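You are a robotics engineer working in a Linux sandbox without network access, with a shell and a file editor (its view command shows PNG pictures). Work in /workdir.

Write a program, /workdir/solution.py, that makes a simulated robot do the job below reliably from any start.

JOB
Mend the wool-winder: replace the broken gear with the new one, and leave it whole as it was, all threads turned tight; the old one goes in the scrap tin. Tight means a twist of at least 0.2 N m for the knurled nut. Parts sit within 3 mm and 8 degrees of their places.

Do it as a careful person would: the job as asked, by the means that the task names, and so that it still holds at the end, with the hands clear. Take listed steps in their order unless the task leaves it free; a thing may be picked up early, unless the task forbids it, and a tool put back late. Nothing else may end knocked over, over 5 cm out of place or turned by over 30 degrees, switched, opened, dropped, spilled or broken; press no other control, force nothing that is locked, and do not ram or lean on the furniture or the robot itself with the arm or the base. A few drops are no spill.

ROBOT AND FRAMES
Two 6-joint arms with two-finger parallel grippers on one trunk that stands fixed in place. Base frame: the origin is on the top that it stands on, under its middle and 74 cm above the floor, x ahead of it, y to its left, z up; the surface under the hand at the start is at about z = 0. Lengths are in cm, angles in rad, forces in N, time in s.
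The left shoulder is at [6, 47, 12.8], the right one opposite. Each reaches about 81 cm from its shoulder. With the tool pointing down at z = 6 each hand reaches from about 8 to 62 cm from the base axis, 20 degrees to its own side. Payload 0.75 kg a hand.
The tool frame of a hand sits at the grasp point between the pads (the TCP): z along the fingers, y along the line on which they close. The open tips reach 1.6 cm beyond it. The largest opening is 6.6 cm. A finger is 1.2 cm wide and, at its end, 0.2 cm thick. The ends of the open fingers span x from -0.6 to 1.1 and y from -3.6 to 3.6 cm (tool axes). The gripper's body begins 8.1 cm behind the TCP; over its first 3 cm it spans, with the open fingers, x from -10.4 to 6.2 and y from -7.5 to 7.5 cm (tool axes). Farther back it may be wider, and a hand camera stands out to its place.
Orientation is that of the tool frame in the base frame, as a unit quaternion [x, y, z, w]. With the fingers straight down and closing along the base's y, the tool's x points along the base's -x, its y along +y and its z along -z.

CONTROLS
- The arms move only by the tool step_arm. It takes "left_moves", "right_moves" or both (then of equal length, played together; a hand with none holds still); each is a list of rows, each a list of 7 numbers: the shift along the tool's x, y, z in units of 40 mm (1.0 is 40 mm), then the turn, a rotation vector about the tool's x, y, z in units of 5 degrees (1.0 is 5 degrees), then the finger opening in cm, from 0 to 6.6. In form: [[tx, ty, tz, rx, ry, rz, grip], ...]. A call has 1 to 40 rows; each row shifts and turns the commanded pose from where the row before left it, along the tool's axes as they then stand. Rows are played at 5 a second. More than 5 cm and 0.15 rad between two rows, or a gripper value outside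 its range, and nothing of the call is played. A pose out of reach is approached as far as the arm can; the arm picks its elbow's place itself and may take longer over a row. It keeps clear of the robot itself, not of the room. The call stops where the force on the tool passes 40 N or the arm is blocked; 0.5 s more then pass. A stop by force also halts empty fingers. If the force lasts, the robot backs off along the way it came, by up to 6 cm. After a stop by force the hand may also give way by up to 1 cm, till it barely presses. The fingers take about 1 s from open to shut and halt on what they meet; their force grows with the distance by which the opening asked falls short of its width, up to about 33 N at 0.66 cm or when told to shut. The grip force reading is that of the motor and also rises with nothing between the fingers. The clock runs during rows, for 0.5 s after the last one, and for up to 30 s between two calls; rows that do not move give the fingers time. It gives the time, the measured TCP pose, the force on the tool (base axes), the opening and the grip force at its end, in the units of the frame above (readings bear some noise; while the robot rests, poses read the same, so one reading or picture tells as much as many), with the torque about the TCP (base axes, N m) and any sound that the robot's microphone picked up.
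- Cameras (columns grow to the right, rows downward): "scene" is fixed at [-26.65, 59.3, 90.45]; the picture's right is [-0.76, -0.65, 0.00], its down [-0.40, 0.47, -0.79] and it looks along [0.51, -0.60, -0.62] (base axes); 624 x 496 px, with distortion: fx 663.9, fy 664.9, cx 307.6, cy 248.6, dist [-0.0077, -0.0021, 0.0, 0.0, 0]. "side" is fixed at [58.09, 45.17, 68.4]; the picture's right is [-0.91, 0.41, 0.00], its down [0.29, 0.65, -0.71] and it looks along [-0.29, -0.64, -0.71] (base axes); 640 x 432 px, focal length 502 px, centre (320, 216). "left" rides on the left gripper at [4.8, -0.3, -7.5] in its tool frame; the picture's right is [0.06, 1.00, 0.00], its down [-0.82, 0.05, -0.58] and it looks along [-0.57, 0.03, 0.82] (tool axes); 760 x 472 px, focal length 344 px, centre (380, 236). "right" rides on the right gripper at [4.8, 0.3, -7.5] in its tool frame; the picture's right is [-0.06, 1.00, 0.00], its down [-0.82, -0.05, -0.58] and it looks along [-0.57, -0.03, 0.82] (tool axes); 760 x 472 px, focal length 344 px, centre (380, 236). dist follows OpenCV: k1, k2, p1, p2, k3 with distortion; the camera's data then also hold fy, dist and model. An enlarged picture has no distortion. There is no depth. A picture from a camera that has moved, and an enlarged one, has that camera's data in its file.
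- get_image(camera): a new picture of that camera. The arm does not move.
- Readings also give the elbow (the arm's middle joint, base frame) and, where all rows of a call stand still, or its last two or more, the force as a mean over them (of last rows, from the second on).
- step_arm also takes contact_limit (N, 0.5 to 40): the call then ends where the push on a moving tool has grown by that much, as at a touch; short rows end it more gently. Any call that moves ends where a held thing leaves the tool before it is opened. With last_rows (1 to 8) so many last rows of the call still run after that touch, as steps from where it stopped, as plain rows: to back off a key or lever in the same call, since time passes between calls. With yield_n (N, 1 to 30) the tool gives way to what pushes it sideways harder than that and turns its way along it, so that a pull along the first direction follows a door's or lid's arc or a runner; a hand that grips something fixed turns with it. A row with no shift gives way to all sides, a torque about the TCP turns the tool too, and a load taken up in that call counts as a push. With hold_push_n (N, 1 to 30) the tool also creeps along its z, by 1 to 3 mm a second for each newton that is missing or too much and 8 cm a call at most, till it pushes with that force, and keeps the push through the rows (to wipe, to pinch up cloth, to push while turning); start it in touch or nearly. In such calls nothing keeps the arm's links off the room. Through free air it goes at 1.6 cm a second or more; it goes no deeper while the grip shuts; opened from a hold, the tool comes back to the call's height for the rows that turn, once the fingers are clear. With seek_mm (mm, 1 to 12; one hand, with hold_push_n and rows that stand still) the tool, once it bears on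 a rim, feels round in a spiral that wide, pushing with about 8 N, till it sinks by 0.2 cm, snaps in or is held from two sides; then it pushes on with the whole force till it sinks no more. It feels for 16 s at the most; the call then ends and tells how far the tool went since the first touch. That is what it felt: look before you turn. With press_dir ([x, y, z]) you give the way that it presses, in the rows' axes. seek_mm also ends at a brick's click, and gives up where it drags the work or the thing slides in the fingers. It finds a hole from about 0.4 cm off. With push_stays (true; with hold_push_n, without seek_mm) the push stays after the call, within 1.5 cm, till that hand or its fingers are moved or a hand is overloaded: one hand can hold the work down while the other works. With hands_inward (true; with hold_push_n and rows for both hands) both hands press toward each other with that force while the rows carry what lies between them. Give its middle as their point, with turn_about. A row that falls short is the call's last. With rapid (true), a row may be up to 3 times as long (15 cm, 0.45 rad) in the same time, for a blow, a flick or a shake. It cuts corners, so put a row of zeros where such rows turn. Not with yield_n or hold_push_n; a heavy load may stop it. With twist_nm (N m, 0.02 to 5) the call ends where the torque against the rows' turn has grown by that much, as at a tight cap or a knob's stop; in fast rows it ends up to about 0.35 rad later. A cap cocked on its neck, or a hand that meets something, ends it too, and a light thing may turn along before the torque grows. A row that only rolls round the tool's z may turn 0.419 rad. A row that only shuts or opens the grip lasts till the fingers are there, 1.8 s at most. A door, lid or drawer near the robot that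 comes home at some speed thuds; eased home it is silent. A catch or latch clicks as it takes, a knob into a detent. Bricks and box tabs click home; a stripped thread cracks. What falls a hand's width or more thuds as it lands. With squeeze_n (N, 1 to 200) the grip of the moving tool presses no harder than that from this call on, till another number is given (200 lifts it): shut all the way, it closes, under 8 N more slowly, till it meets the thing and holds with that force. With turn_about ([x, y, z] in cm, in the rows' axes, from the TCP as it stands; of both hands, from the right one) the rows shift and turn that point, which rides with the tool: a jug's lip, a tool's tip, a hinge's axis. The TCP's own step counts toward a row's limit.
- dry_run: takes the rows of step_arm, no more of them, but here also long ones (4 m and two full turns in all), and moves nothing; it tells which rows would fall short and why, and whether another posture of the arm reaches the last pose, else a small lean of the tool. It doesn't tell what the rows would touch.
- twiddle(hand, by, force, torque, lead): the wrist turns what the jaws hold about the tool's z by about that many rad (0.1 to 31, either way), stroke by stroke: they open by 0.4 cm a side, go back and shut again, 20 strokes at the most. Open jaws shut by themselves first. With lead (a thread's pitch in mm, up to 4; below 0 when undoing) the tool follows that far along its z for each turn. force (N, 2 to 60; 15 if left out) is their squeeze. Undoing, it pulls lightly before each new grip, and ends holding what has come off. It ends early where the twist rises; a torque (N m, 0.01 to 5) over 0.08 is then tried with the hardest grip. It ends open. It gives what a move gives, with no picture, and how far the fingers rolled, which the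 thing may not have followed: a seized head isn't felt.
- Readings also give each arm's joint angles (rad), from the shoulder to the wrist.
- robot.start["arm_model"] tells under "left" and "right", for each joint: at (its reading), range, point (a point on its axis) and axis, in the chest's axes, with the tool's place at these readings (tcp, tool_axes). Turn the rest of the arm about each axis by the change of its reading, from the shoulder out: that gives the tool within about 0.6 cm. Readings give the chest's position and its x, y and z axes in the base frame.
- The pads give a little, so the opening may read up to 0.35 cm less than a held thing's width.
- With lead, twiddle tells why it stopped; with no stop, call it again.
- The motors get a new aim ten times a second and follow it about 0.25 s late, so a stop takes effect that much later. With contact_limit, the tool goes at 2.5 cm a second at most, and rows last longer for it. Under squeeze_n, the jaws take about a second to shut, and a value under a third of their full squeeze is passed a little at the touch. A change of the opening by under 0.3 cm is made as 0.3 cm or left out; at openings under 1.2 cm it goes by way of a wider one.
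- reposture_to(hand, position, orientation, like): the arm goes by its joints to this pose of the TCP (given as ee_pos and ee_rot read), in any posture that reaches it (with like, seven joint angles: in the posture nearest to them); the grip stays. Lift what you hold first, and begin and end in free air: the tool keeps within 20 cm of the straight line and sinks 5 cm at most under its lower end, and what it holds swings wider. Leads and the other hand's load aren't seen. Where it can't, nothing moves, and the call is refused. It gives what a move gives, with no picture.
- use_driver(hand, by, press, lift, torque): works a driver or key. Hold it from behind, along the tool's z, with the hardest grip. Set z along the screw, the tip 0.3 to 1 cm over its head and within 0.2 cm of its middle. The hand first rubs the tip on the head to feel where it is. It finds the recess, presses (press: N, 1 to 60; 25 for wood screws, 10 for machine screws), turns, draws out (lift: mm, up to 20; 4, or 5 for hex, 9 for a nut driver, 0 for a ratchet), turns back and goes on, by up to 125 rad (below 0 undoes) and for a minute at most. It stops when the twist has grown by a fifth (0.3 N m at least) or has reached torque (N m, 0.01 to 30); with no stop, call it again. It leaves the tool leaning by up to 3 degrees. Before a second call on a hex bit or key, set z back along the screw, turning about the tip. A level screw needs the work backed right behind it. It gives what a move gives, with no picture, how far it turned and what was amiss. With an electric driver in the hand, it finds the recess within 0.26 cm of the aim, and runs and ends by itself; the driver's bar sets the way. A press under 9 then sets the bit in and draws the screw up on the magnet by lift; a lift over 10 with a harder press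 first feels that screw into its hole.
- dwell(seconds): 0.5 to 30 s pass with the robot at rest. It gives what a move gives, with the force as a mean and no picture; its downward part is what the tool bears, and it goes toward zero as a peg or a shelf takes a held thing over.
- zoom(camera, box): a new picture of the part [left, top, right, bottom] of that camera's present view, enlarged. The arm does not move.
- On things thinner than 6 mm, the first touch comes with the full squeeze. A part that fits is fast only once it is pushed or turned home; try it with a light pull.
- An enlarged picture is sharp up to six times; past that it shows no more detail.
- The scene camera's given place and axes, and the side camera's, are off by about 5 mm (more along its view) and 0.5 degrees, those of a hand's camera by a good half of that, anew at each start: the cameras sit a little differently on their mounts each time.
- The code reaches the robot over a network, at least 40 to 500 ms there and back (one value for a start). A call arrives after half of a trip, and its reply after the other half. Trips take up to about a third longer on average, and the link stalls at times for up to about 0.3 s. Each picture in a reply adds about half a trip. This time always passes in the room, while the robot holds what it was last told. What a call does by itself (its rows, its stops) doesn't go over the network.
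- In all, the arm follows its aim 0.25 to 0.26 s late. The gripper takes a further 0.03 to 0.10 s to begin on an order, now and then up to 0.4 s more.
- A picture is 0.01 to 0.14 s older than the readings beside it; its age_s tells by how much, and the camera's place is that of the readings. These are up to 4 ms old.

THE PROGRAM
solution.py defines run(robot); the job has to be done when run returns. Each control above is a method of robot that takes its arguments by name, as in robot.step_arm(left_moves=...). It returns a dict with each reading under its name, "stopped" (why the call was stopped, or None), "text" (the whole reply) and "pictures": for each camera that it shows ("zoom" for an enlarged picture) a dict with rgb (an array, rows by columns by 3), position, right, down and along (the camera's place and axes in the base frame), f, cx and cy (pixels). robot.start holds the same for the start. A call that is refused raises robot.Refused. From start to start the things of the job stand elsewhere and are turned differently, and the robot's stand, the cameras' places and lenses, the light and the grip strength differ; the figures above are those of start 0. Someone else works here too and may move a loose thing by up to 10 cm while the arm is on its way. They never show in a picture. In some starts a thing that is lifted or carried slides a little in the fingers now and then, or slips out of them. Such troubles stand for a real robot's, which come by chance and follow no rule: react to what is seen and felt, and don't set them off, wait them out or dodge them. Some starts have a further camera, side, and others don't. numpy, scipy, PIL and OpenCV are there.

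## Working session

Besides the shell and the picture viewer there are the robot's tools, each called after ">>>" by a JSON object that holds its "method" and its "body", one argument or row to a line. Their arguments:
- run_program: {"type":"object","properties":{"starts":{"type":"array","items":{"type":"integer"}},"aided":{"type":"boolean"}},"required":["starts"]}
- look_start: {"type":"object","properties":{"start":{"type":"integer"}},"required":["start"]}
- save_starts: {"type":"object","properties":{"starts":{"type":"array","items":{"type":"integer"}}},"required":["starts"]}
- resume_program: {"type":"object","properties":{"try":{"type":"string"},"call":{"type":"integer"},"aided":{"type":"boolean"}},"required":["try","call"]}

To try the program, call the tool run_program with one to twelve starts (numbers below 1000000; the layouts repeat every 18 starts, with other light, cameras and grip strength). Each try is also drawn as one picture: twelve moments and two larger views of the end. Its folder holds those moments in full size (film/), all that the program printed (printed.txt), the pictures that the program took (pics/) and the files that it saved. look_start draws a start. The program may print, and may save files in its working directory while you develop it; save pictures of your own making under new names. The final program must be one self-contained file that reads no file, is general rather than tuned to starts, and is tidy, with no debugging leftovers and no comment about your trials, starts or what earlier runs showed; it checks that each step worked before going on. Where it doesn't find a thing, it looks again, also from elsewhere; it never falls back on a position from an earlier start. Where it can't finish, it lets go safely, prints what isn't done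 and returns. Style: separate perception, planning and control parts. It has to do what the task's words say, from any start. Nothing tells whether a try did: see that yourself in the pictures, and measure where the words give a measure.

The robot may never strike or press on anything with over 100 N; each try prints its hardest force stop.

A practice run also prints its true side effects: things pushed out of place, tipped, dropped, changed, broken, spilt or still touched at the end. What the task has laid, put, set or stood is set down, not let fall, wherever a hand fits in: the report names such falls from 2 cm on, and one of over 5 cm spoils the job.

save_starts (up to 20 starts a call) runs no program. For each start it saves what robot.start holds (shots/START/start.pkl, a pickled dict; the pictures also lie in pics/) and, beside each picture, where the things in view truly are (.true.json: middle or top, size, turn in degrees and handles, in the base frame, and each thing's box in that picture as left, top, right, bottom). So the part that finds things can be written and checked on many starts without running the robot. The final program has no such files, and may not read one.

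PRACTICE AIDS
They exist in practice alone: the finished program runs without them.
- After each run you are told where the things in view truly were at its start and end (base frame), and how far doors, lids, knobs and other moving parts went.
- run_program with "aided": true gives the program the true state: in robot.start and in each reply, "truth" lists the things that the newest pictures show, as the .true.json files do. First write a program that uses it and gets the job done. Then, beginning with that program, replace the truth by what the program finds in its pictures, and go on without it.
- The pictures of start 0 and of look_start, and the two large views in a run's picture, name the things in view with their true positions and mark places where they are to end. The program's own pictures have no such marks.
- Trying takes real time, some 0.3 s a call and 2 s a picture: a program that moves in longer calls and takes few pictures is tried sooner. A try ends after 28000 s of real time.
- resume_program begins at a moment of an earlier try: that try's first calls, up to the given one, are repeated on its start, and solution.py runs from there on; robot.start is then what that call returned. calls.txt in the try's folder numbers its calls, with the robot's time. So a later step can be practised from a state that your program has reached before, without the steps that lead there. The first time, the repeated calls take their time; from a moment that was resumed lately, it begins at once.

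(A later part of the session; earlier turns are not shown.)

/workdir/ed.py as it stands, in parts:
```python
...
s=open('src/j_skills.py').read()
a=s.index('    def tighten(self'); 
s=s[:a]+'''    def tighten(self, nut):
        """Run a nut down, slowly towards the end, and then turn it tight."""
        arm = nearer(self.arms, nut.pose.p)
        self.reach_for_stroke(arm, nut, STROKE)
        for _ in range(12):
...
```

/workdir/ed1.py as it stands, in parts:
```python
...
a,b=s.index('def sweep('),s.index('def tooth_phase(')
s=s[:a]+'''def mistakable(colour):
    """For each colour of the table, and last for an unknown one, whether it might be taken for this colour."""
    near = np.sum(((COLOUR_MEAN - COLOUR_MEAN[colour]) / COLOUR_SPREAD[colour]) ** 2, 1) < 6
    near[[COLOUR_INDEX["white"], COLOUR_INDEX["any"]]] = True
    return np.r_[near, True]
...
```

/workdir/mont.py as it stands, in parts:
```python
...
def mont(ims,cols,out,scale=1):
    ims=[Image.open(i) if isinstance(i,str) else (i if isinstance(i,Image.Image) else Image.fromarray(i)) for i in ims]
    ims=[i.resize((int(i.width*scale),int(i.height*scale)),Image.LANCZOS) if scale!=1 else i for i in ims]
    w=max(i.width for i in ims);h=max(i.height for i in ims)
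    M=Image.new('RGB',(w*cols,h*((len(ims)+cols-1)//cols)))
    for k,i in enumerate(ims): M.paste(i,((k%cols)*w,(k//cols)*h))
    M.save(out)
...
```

View /workdir/runs/044_start208/film.png

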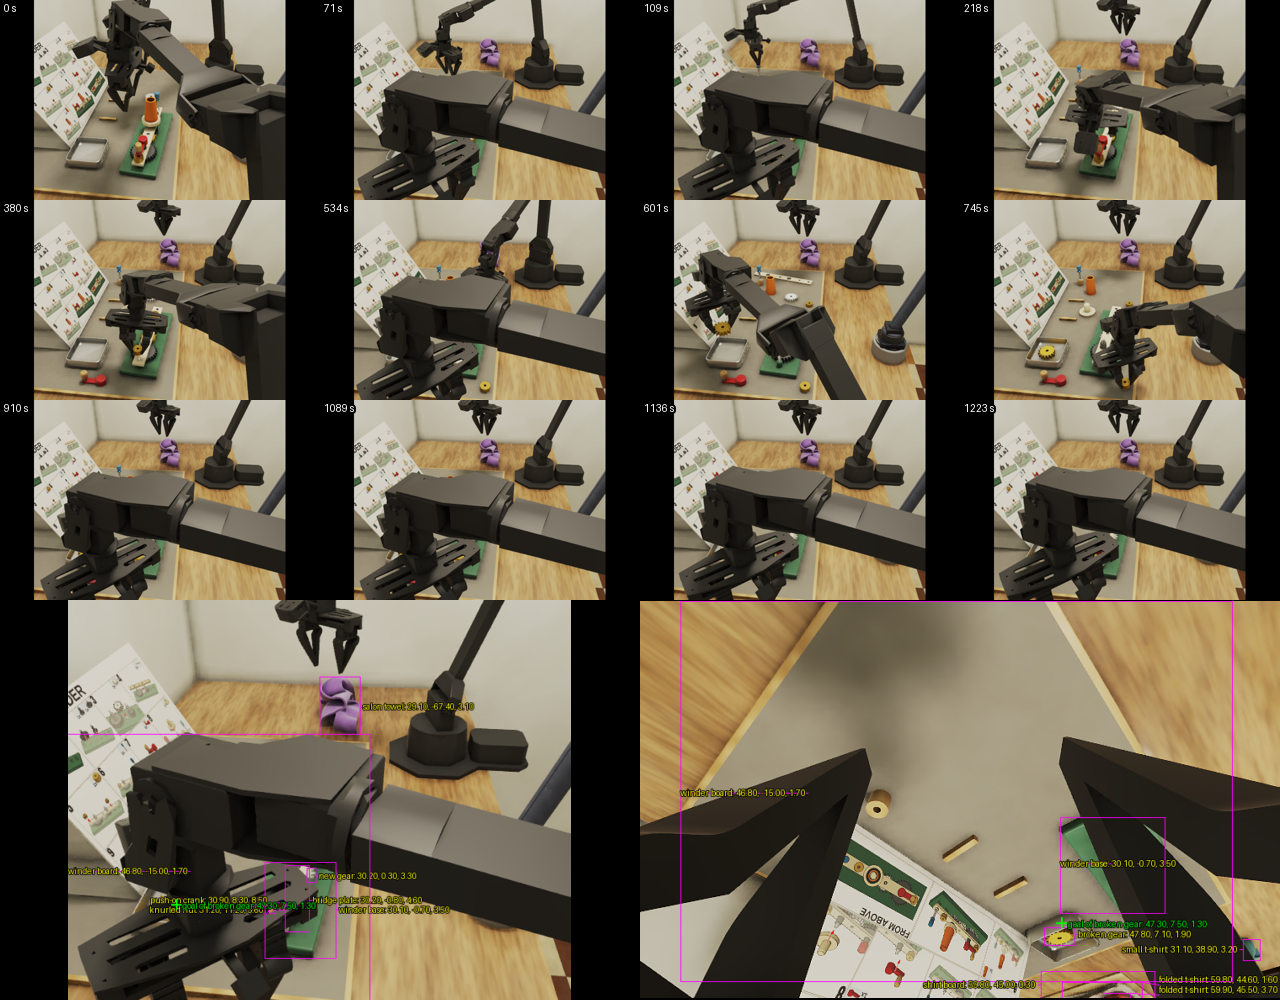

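```bash
cd /workdir && cat runs/044_start208/printed.txt | tail -30; ls runs/044_start208/pics | grep png | tail -20; tail -20 runs/044_start208/calls.txt; cat mont.py
```

```text
Trouble: stopped in row 5 (right hand): the held thing left the tool; the commanded pose is now the measured one.
The crank's nut is tight, at 0.35 N m.
The guide's nut is tight, at 0.35 N m.
The winder is mended.
923_right.png
926_right.png
933_right.png
938_right.png
947_right.png
951_right.png
953_scene.png
954_side.png
956_left.png
958_left.png
961_left.png
965_left.png
973_left.png
974_scene.png
975_side.png
977_left.png
981_left.png
983_left.png
988_left.png
999_left.png
1037 1204.2 s step_arm
1038 1205.0 s step_arm
1039 1205.8 s step_arm
1040 1206.6 s step_arm
1041 1207.6 s step_arm
1042 1208.4 s step_arm
1043 1209.2 s step_arm
1044 1210.0 s step_arm
1045 1210.8 s step_arm
1046 1210.9 s get_image
1047 1212.2 s step_arm
1048 1213.2 s step_arm
1049 1214.4 s step_arm
1050 1215.6 s step_arm
1051 1215.7 s get_image
1052 1217.7 s step_arm
1053 1217.8 s get_image
1054 1219.6 s step_arm
1055 1219.7 s get_image
1056 1223.3 s step_arm
import sys
from PIL import Image
def mont(ims,cols,out,scale=1):
    ims=[Image.open(i) if isinstance(i,str) else (i if isinstance(i,Image.Image) else Image.fromarray(i)) for i in ims]
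    ims=[i.resize((int(i.width*scale),int(i.height*scale)),Image.LANCZOS) if scale!=1 else i for i in ims]
    w=max(i.width for i in ims);h=max(i.height for i in ims)
    M=Image.new('RGB',(w*cols,h*((len(ims)+cols-1)//cols)))
    for k,i in enumerate(ims): M.paste(i,((k%cols)*w,(k//cols)*h))
    M.save(out)
if __name__=='__main__': mont(sys.argv[4:],int(sys.argv[2]),sys.argv[1],float(sys.argv[3]))
```

```bash
cd /workdir && ls runs/044_start208/pics | grep png | sort -n | tail -16; P=runs/044_start208/pics; python3 mont.py /tmp/m208.png 2 1 $(ls $P | grep png | sort -n | tail -4 | sed "s#^#$P/#") $P/975_side.png $P/974_scene.png
```

```text
1036_right.png
1042_right.png
1051_right.png
1052_scene.png
1053_side.png
1055_right.png
1058_right.png
1064_right.png
1068_right.png
1070_right.png
1073_right.png
1077_right.png
1087_right.png
1092_right.png
1094_right.png
1096_right.png
```

View /tmp/m208.png

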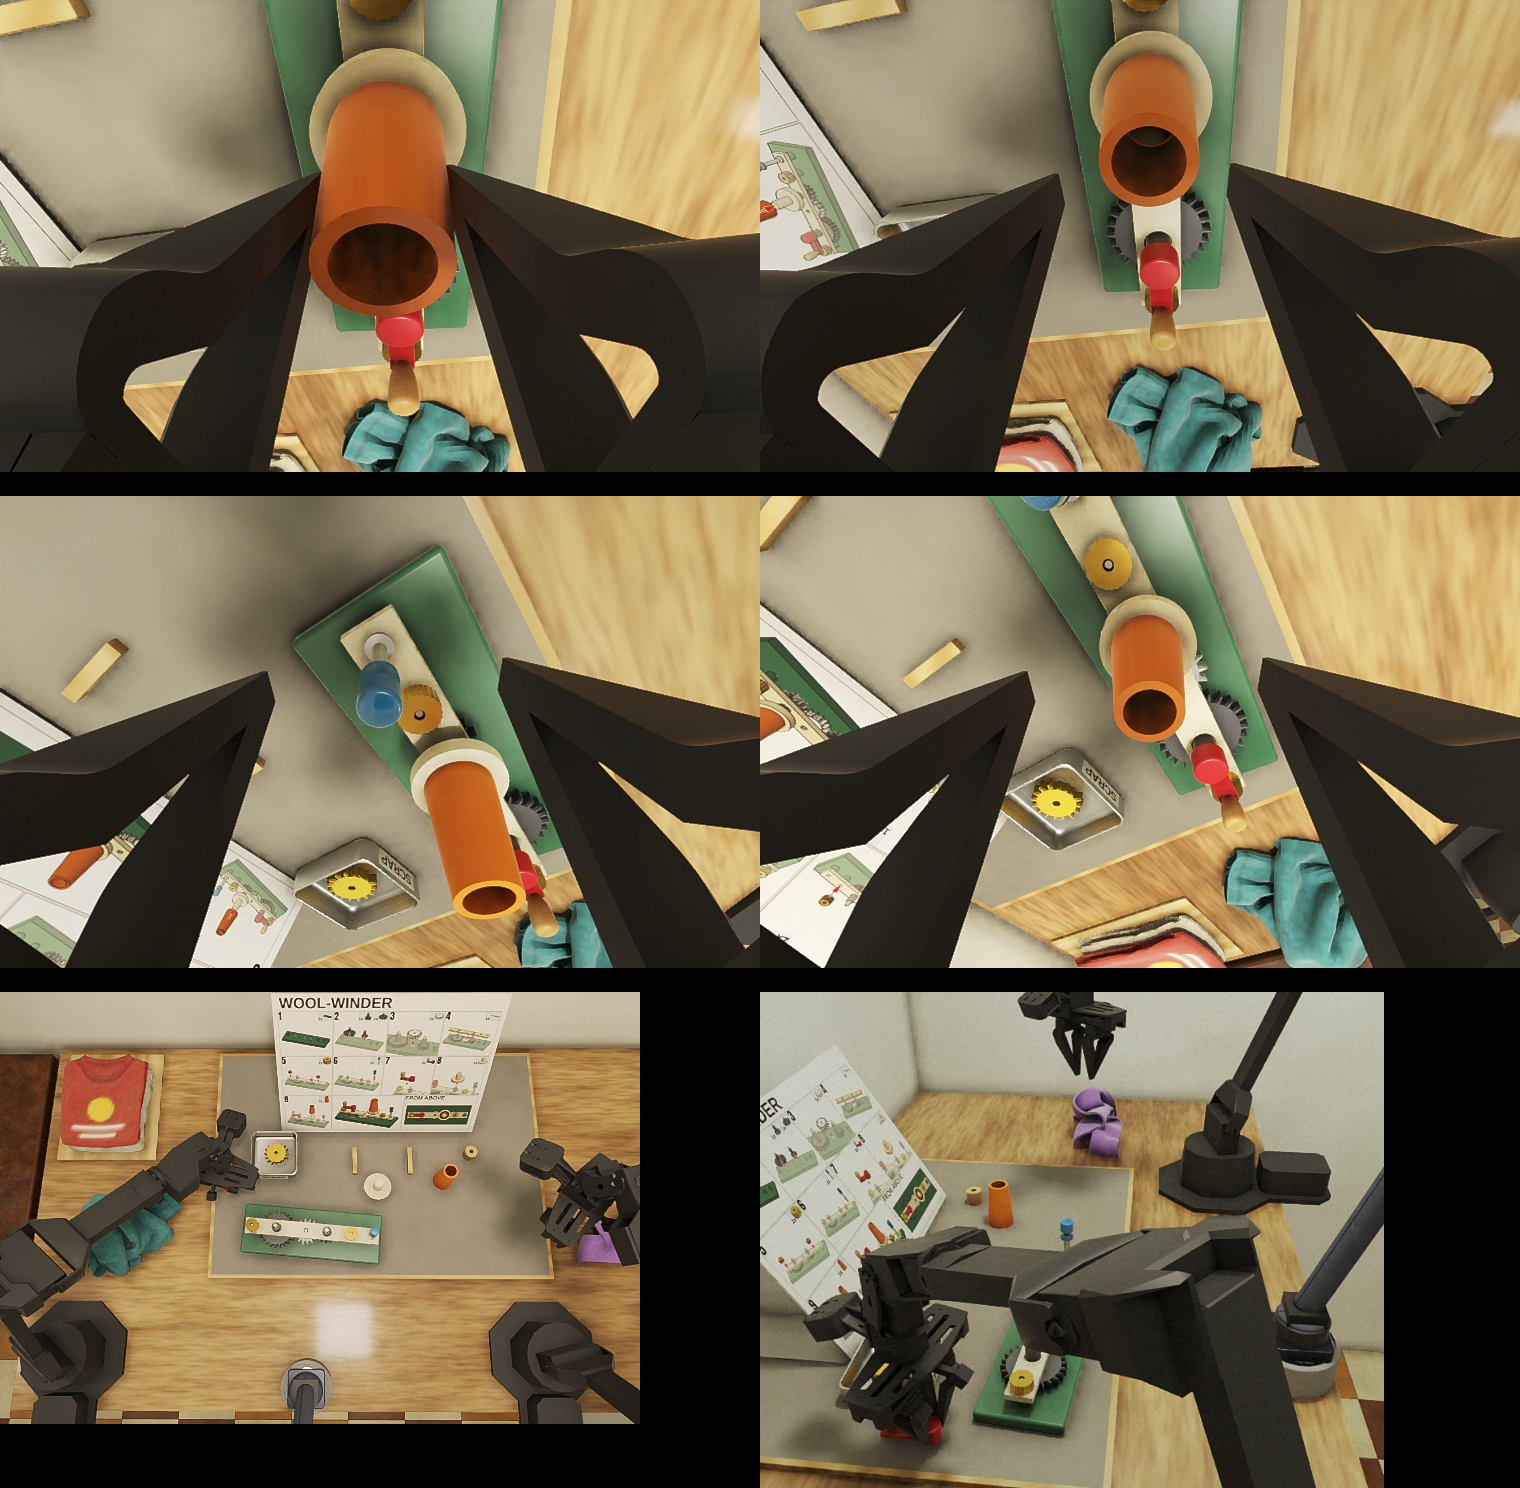

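```bash
cd /workdir; python3 - <<'E'
import glob,os
from mont import mont
from PIL import Image,ImageDraw
ims=[]
for d in sorted(glob.glob('runs/04[34]_*')):
    f=sorted([x for x in os.listdir(d+'/pics') if x.endswith('png')],key=lambda s:int(s.split('_')[0]))
    for n in f[-2:]:
        im=Image.open(d+'/pics/'+n).convert('RGB').resize((480,298))
        ImageDraw.Draw(im).text((4,4),d[-3:]+' '+n,fill=(255,255,0))
        ims.append(im)
mont(ims[:16],4,'/tmp/a.png'); mont(ims[16:],4,'/tmp/b.png')
E
for d in runs/04[34]_*; do echo == $d; cat $d/printed.txt; done
```

```text
== runs/043_start200
The crank's nut is tight, at 0.36 N m.
The guide's nut is tight, at 0.34 N m.
The winder is mended.
== runs/043_start201
The crank's nut is tight, at 0.41 N m.
The guide's nut is tight, at 0.39 N m.
Trouble: the hand does not come to rest where it should.
The winder is mended.
== runs/044_start202
Trouble: a thing has been moved.
The crank's nut is tight, at 0.36 N m.
The guide's nut is tight, at 0.38 N m.
Trouble: the cone is not to be seen on its seat.
The winder is mended.
== runs/044_start203
The crank's nut is tight, at 0.32 N m.
The guide's nut is tight, at 0.34 N m.
Trouble: the hand does not come to rest where it should.
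Trouble: a thing has been moved.
The winder is mended.
== runs/044_start204
The crank's nut is tight, at 0.35 N m.
The guide's nut is tight, at 0.34 N m.
The winder is mended.
== runs/044_start205
Trouble: a thing has been moved.
The crank's nut is tight, at 0.34 N m.
The guide's nut is tight, at 0.35 N m.
The winder is mended.
== runs/044_start206
The crank's nut is tight, at 0.38 N m.
The guide's nut is tight, at 0.37 N m.
The winder is mended.
== runs/044_start207
The crank's nut is tight, at 0.34 N m.
The guide's nut is tight, at 0.36 N m.
The winder is mended.
== runs/044_start208
Trouble: stopped in row 5 (right hand): the held thing left the tool; the commanded pose is now the measured one.
The crank's nut is tight, at 0.35 N m.
The guide's nut is tight, at 0.35 N m.
The winder is mended.
== runs/044_start209
The crank's nut is tight, at 0.33 N m.
The guide's nut is tight, at 0.32 N m.
The winder is mended.
== runs/044_start210
The crank's nut is tight, at 0.38 N m.
The guide's nut is tight, at 0.36 N m.
The winder is mended.
== runs/044_start211
Trouble: a thing has been moved.
The crank's nut is tight, at 0.38 N m.
The guide's nut is tight, at 0.28 N m.
The winder is mended.
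== runs/044_start212
Trouble: the crank's nut is no longer between the fingers.
Trouble: the crank's nut is still on its thread.
The crank's nut is tight, at 0.40 N m.
The guide's nut is tight, at 0.34 N m.
Trouble: stopped in row 7 (right hand): the held thing left the tool; the commanded pose is now the measured one.
The winder is mended.
== runs/044_start213
Trouble: the crank has been moved.
Trouble: the crank has been moved.
Trouble: the turntable has been moved.
The crank's nut is tight, at 0.36 N m.
The guide's nut is tight, at 0.36 N m.
Trouble: the turntable has been moved.
The winder is mended.
```

View /tmp/a.png

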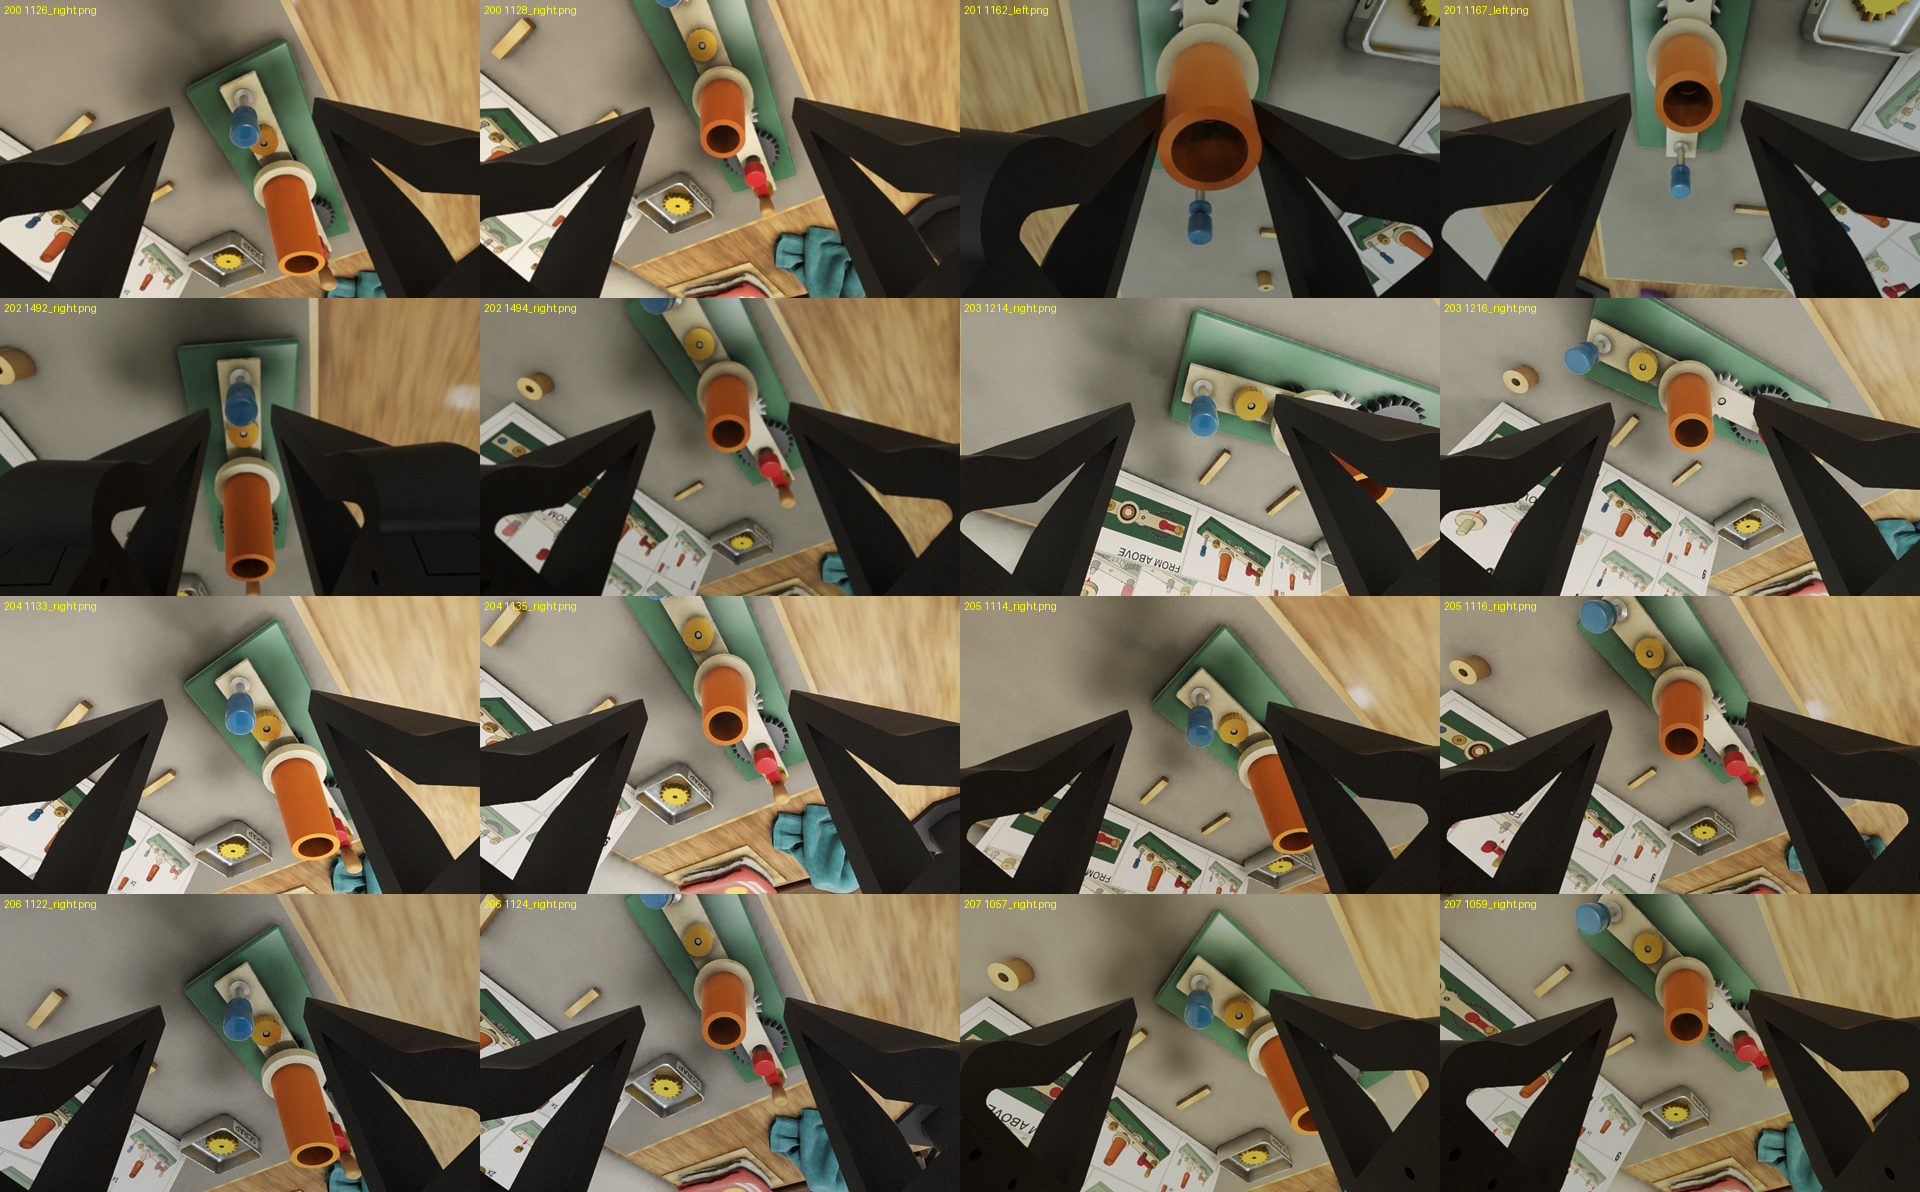

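View /tmp/b.png

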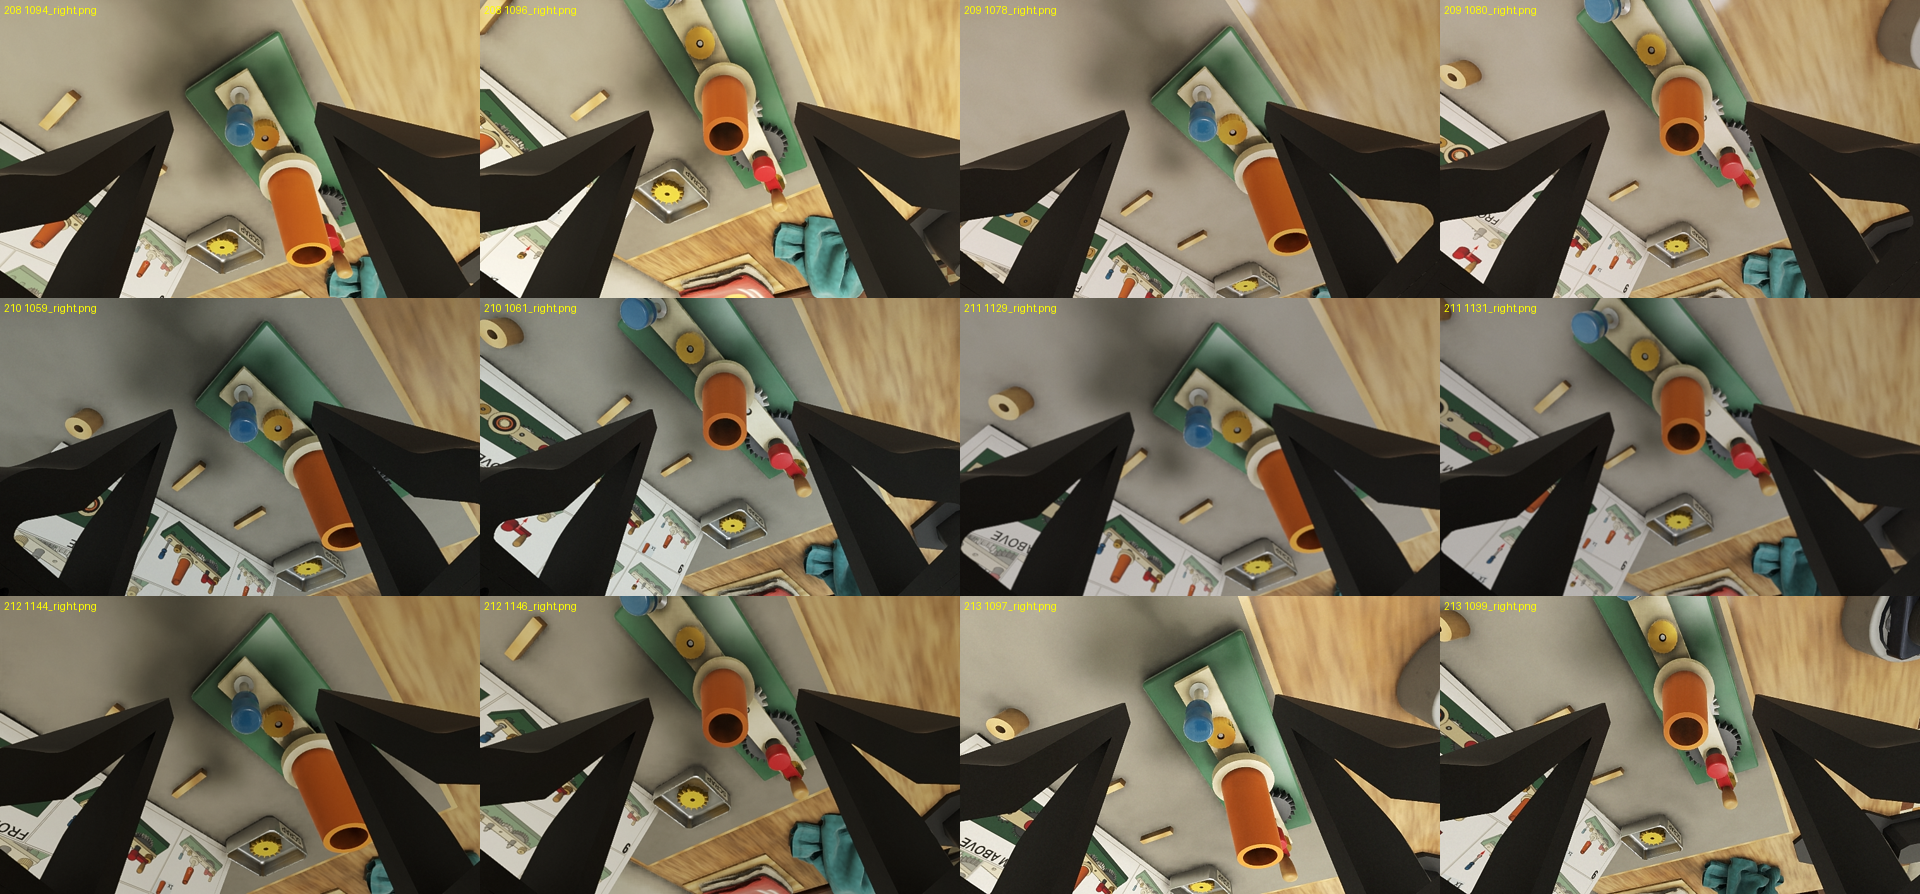

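```bash
cd /workdir && python3 - <<'E'
import glob,os
from mont import mont
from PIL import Image,ImageDraw
d='runs/044_start213'
f=sorted([x for x in os.listdir(d+'/pics') if x.endswith('png')],key=lambda s:int(s.split('_')[0]))
s=[x for x in f if 'scene' in x]; sd=[x for x in f if 'side' in x]
print(s,sd)
ims=[]
for n in (sd or s):
    im=Image.open(d+'/pics/'+n).convert('RGB'); im=im.resize((im.width*6//10,im.height*6//10))
    ImageDraw.Draw(im).text((4,4),n,fill=(255,0,0)); ims.append(im)
mont(ims,5,'/tmp/a.png')
d='runs/044_start202'
f=sorted([x for x in os.listdir(d+'/pics') if x.endswith('png')],key=lambda s:int(s.split('_')[0]))
print([x for x in f if int(x.split('_')[0])>1000])
E
```

```text
['000_scene.png', '006_scene.png', '062_scene.png', '082_scene.png', '109_scene.png', '154_scene.png', '173_scene.png', '216_scene.png', '236_scene.png', '295_scene.png', '298_scene.png', '300_scene.png', '317_scene.png', '336_scene.png', '353_scene.png', '426_scene.png', '447_scene.png', '462_scene.png', '482_scene.png', '499_scene.png', '531_scene.png', '535_scene.png', '555_scene.png', '573_scene.png', '609_scene.png', '625_scene.png', '658_scene.png', '675_scene.png', '696_scene.png', '697_scene.png', '713_scene.png', '737_scene.png', '813_scene.png', '879_scene.png', '883_scene.png', '903_scene.png', '933_scene.png', '958_scene.png', '991_scene.png', '1010_scene.png', '1050_scene.png'] ['000_side.png', '155_side.png', '174_side.png', '217_side.png', '299_side.png', '301_side.png', '318_side.png', '337_side.png', '354_side.png', '427_side.png', '448_side.png', '463_side.png', '483_side.png', '500_side.png', '532_side.png', '536_side.png', '556_side.png', '574_side.png', '610_side.png', '626_side.png', '659_side.png', '676_side.png', '880_side.png', '884_side.png', '904_side.png',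 '934_side.png', '959_side.png', '992_side.png']
['1004_right.png', '1007_right.png', '1011_right.png', '1013_right.png', '1021_right.png', '1023_right.png', '1029_right.png', '1032_right.png', '1036_right.png', '1038_right.png', '1045_right.png', '1047_right.png', '1054_right.png', '1056_right.png', '1065_right.png', '1067_right.png', '1081_right.png', '1082_scene.png', '1083_side.png', '1085_right.png', '1090_right.png', '1094_right.png', '1100_right.png', '1101_scene.png', '1103_right.png', '1105_right.png', '1112_right.png', '1115_right.png', '1123_right.png', '1128_right.png', '1130_scene.png', '1132_left.png', '1134_left.png', '1137_left.png', '1142_left.png', '1143_scene.png', '1145_left.png', '1148_left.png', '1155_left.png', '1161_left.png', '1166_left.png', '1175_left.png', '1177_scene.png', '1179_right.png', '1181_right.png', '1183_right.png', '1188_right.png', '1192_right.png', '1193_scene.png', '1195_right.png', '1198_right.png', '1205_right.png', '1208_right.png', '1213_right.png', '1222_right.png', '1223_scene.png', '1224_side.png', '1226_right.png', '1228_right.png', '1234_right.png', '1239_right.png', '1241_right.png', '1243_right.png', '1247_right.png', '1251_right.png', '1263_right.png', '1268_right.png', '1272_right.png', '1274_right.png', '1277_right.png', '1281_right.png', '1286_right.png', '1288_right.png', '1290_right.png', '1298_right.png', '1305_right.png', '1309_right.png', '1313_right.png', '1316_right.png', '1318_right.png', '1324_right.png', '1328_right.png', '1330_right.png', '1333_right.png', '1336_right.png', '1342_right.png', '1344_right.png', '1347_right.png', '1354_right.png', '1361_right.png', '1365_right.png', '1367_right.png', '1374_right.png', '1377_right.png', '1384_right.png', '1388_right.png', '1393_right.png', '1395_right.png',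 '1401_right.png', '1405_right.png', '1413_right.png', '1415_right.png', '1417_right.png', '1420_right.png', '1427_right.png', '1431_right.png', '1435_right.png', '1440_right.png', '1442_right.png', '1444_right.png', '1450_right.png', '1456_right.png', '1458_right.png', '1461_right.png', '1464_right.png', '1467_right.png', '1474_right.png', '1477_right.png', '1484_right.png', '1488_right.png', '1492_right.png', '1494_right.png']
```

View /tmp/a.png

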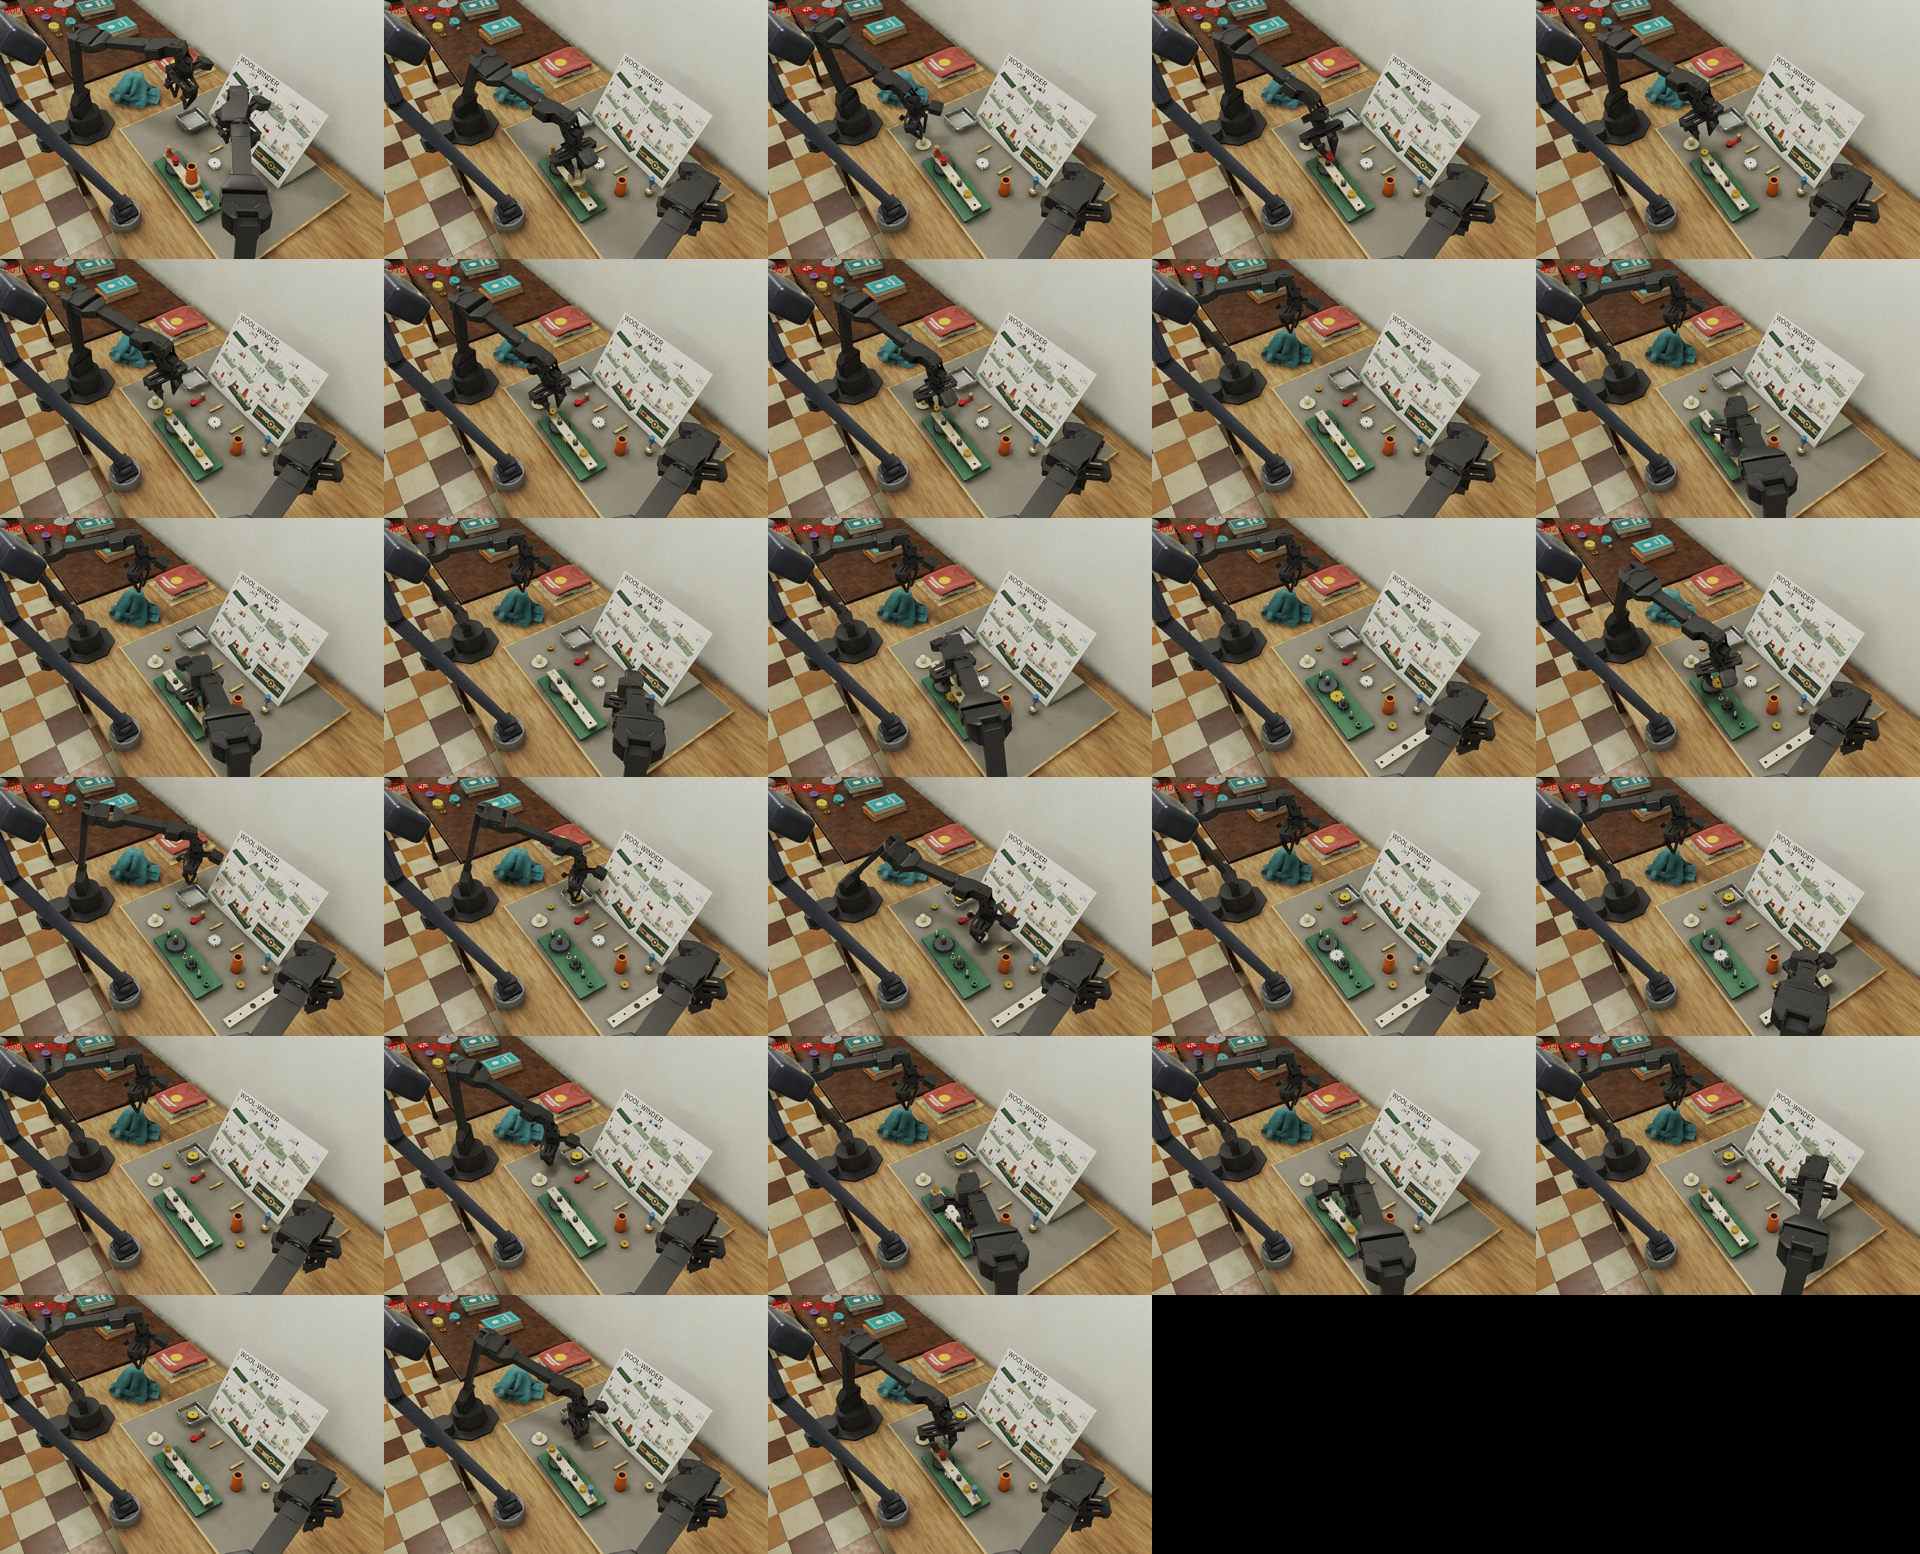

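View /workdir/runs/044_start202/film.png

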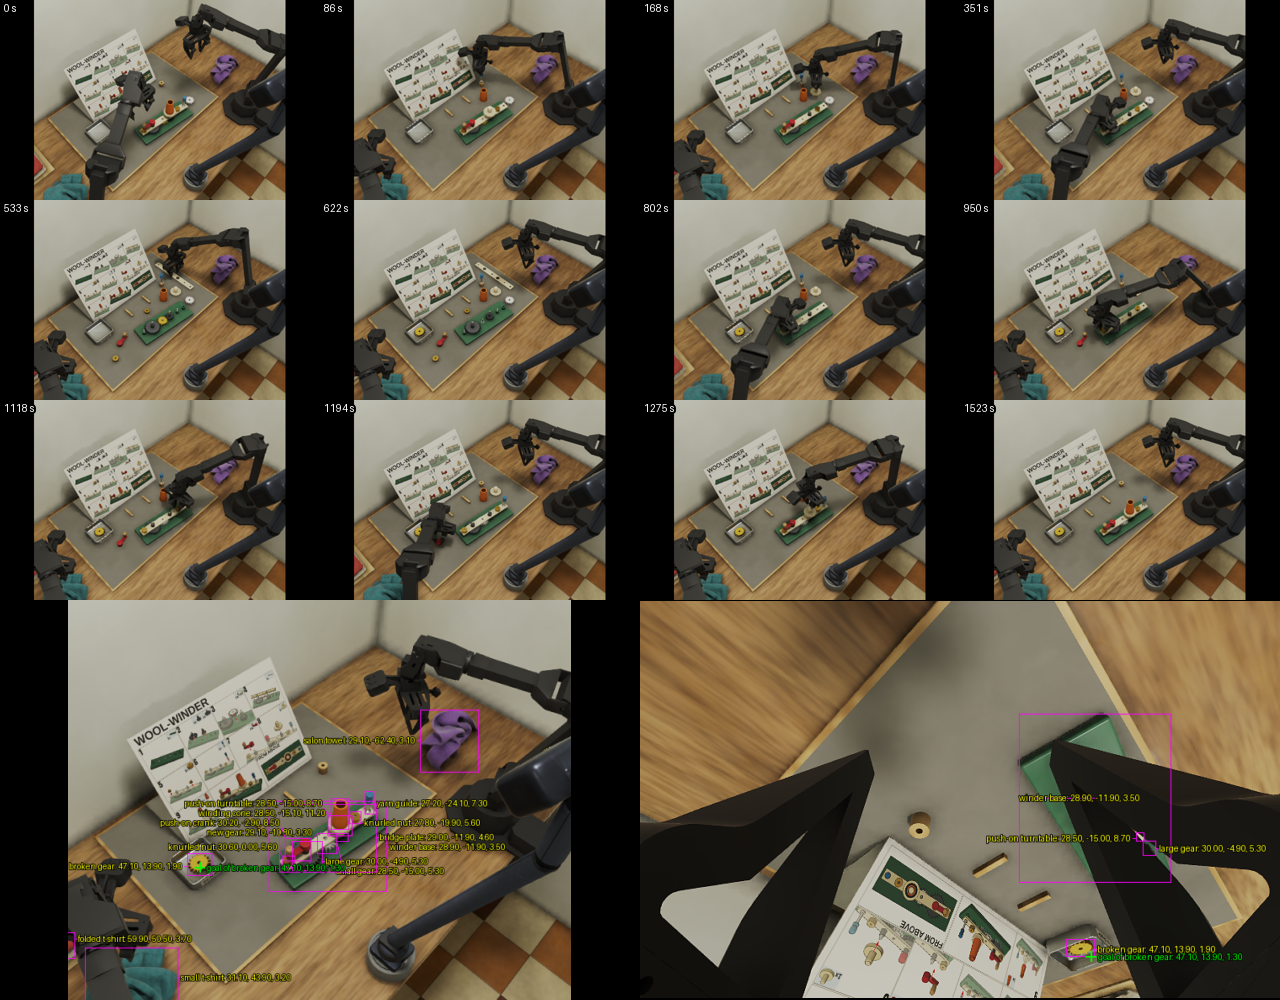

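```bash
cd /workdir && python3 - <<'E'
import glob,os
from mont import mont
from PIL import Image,ImageDraw
d='runs/044_start202'
f=sorted([x for x in os.listdir(d+'/pics') if x.endswith('png')],key=lambda s:int(s.split('_')[0]))
f=[x for x in f if int(x.split('_')[0])>=1247]
print(len(f))
ims=[]
for n in f:
    im=Image.open(d+'/pics/'+n).convert('RGB').resize((266,165))
    ImageDraw.Draw(im).text((4,4),n,fill=(255,0,0)); ims.append(im)
mont(ims,7,'/tmp/a.png')
E
grep -n "not to be seen on its seat" -B30 -A25 solution.py | head -150
```

```text
59
1109-        bench, others, best = self.bench, self.bench.things(part) + view.screens, Fit()
1110-        for height in (bench.height(part), 0.0, 0.6, 1.2, 2.0):
1111-            guess = part.at(flat(*bench.base.pose(part.seat.p + height * UP), part.pose.yaw))
1112-            fit = fit_outline(view, [guess], others, (0.07, 0.07, 0.3, 0.005, 0.005, 0.1), guess.pose.p, NARROW)
1113-            if fit.quality > best.quality + 0.05:
1114-                best, pose = fit, fit.motion @ guess.pose
1115-            if best.quality > 0.7:
1116-                break
1117-        if best.quality < 0.4:
1118-            return False
1119-        part.pose = pose
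1120-        self.find_teeth(view, part, others)
1121-        return True
1122-
1123-    def read_mesh(self, view):
1124-        bench = self.bench
1125-        bench.mesh_votes /= 2
1126-        for teeth in (LARGE_TEETH, SMALL_TEETH):
1127-            others = bench.things(bench.base) + view.screens + [Body(hub_solids(teeth), bench.base.pose)]
1128-            phase, clarity = tooth_phase(view, bench.base.pose, teeth, others)
1129-            bench.mesh_votes -= clarity * np.exp(-1j * teeth.count * phase)
1130-
1131-    def watch(self, arm, thing):
1132-        """Look at a thing that the hand is close to. It is trouble if it is far from where it was expected."""
1133-        view, before = self.look(arm), thing.pose
1134-        if thing in self.bench.winder():
1135-            self.fix(arm, view)
1136-            if arm.load and arm.load.teeth:
1137-                self.read_mesh(view)
1138-            if thing is not self.bench.base and not self.locate_on_seat(view, thing):
1139:                raise Trouble(f"the {thing.name} is not to be seen on its seat")
1140-            return
1141-        pose, quality = self.locate(view, thing)
1142-        if quality < 0.45:
1143-            raise Lost(thing)
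1144-        thing.pose = pose
1145-        if isinstance(thing, Part):
1146-            self.find_teeth(view, thing, self.bench.things(thing) + view.screens)
1147-        if np.linalg.norm(pose.p - before.p) > 3 or angle_between(pose.R, before.R) > 0.2:
1148-            raise Trouble("a thing has been moved")
1149-
1150-
1151-# ======================================================================================
1152-# Planning: what an arm can reach
1153-# ======================================================================================
1154-
1155-DOWN = np.diag([-1.0, 1.0, -1.0])
1156-OPEN = 6.6
1157-PINCH = np.array([0.3, 0.0, 0.9])        # the middle of the finger pads' ends, in the tool's frame
1158-FINGER_END = np.array([0.39, 0.0, 1.6])
1159-
1160-
1161-def tool_at(position, yaw=0.0, lean=(0.0, 0.0, 0.0)):
1162-    """The tool pointing down and then turned by lean; at yaw 0 it closes along the base's y."""
1163-    return Pose(position, rot(lean) @ rot_z(yaw) @ DOWN)
1164-
```

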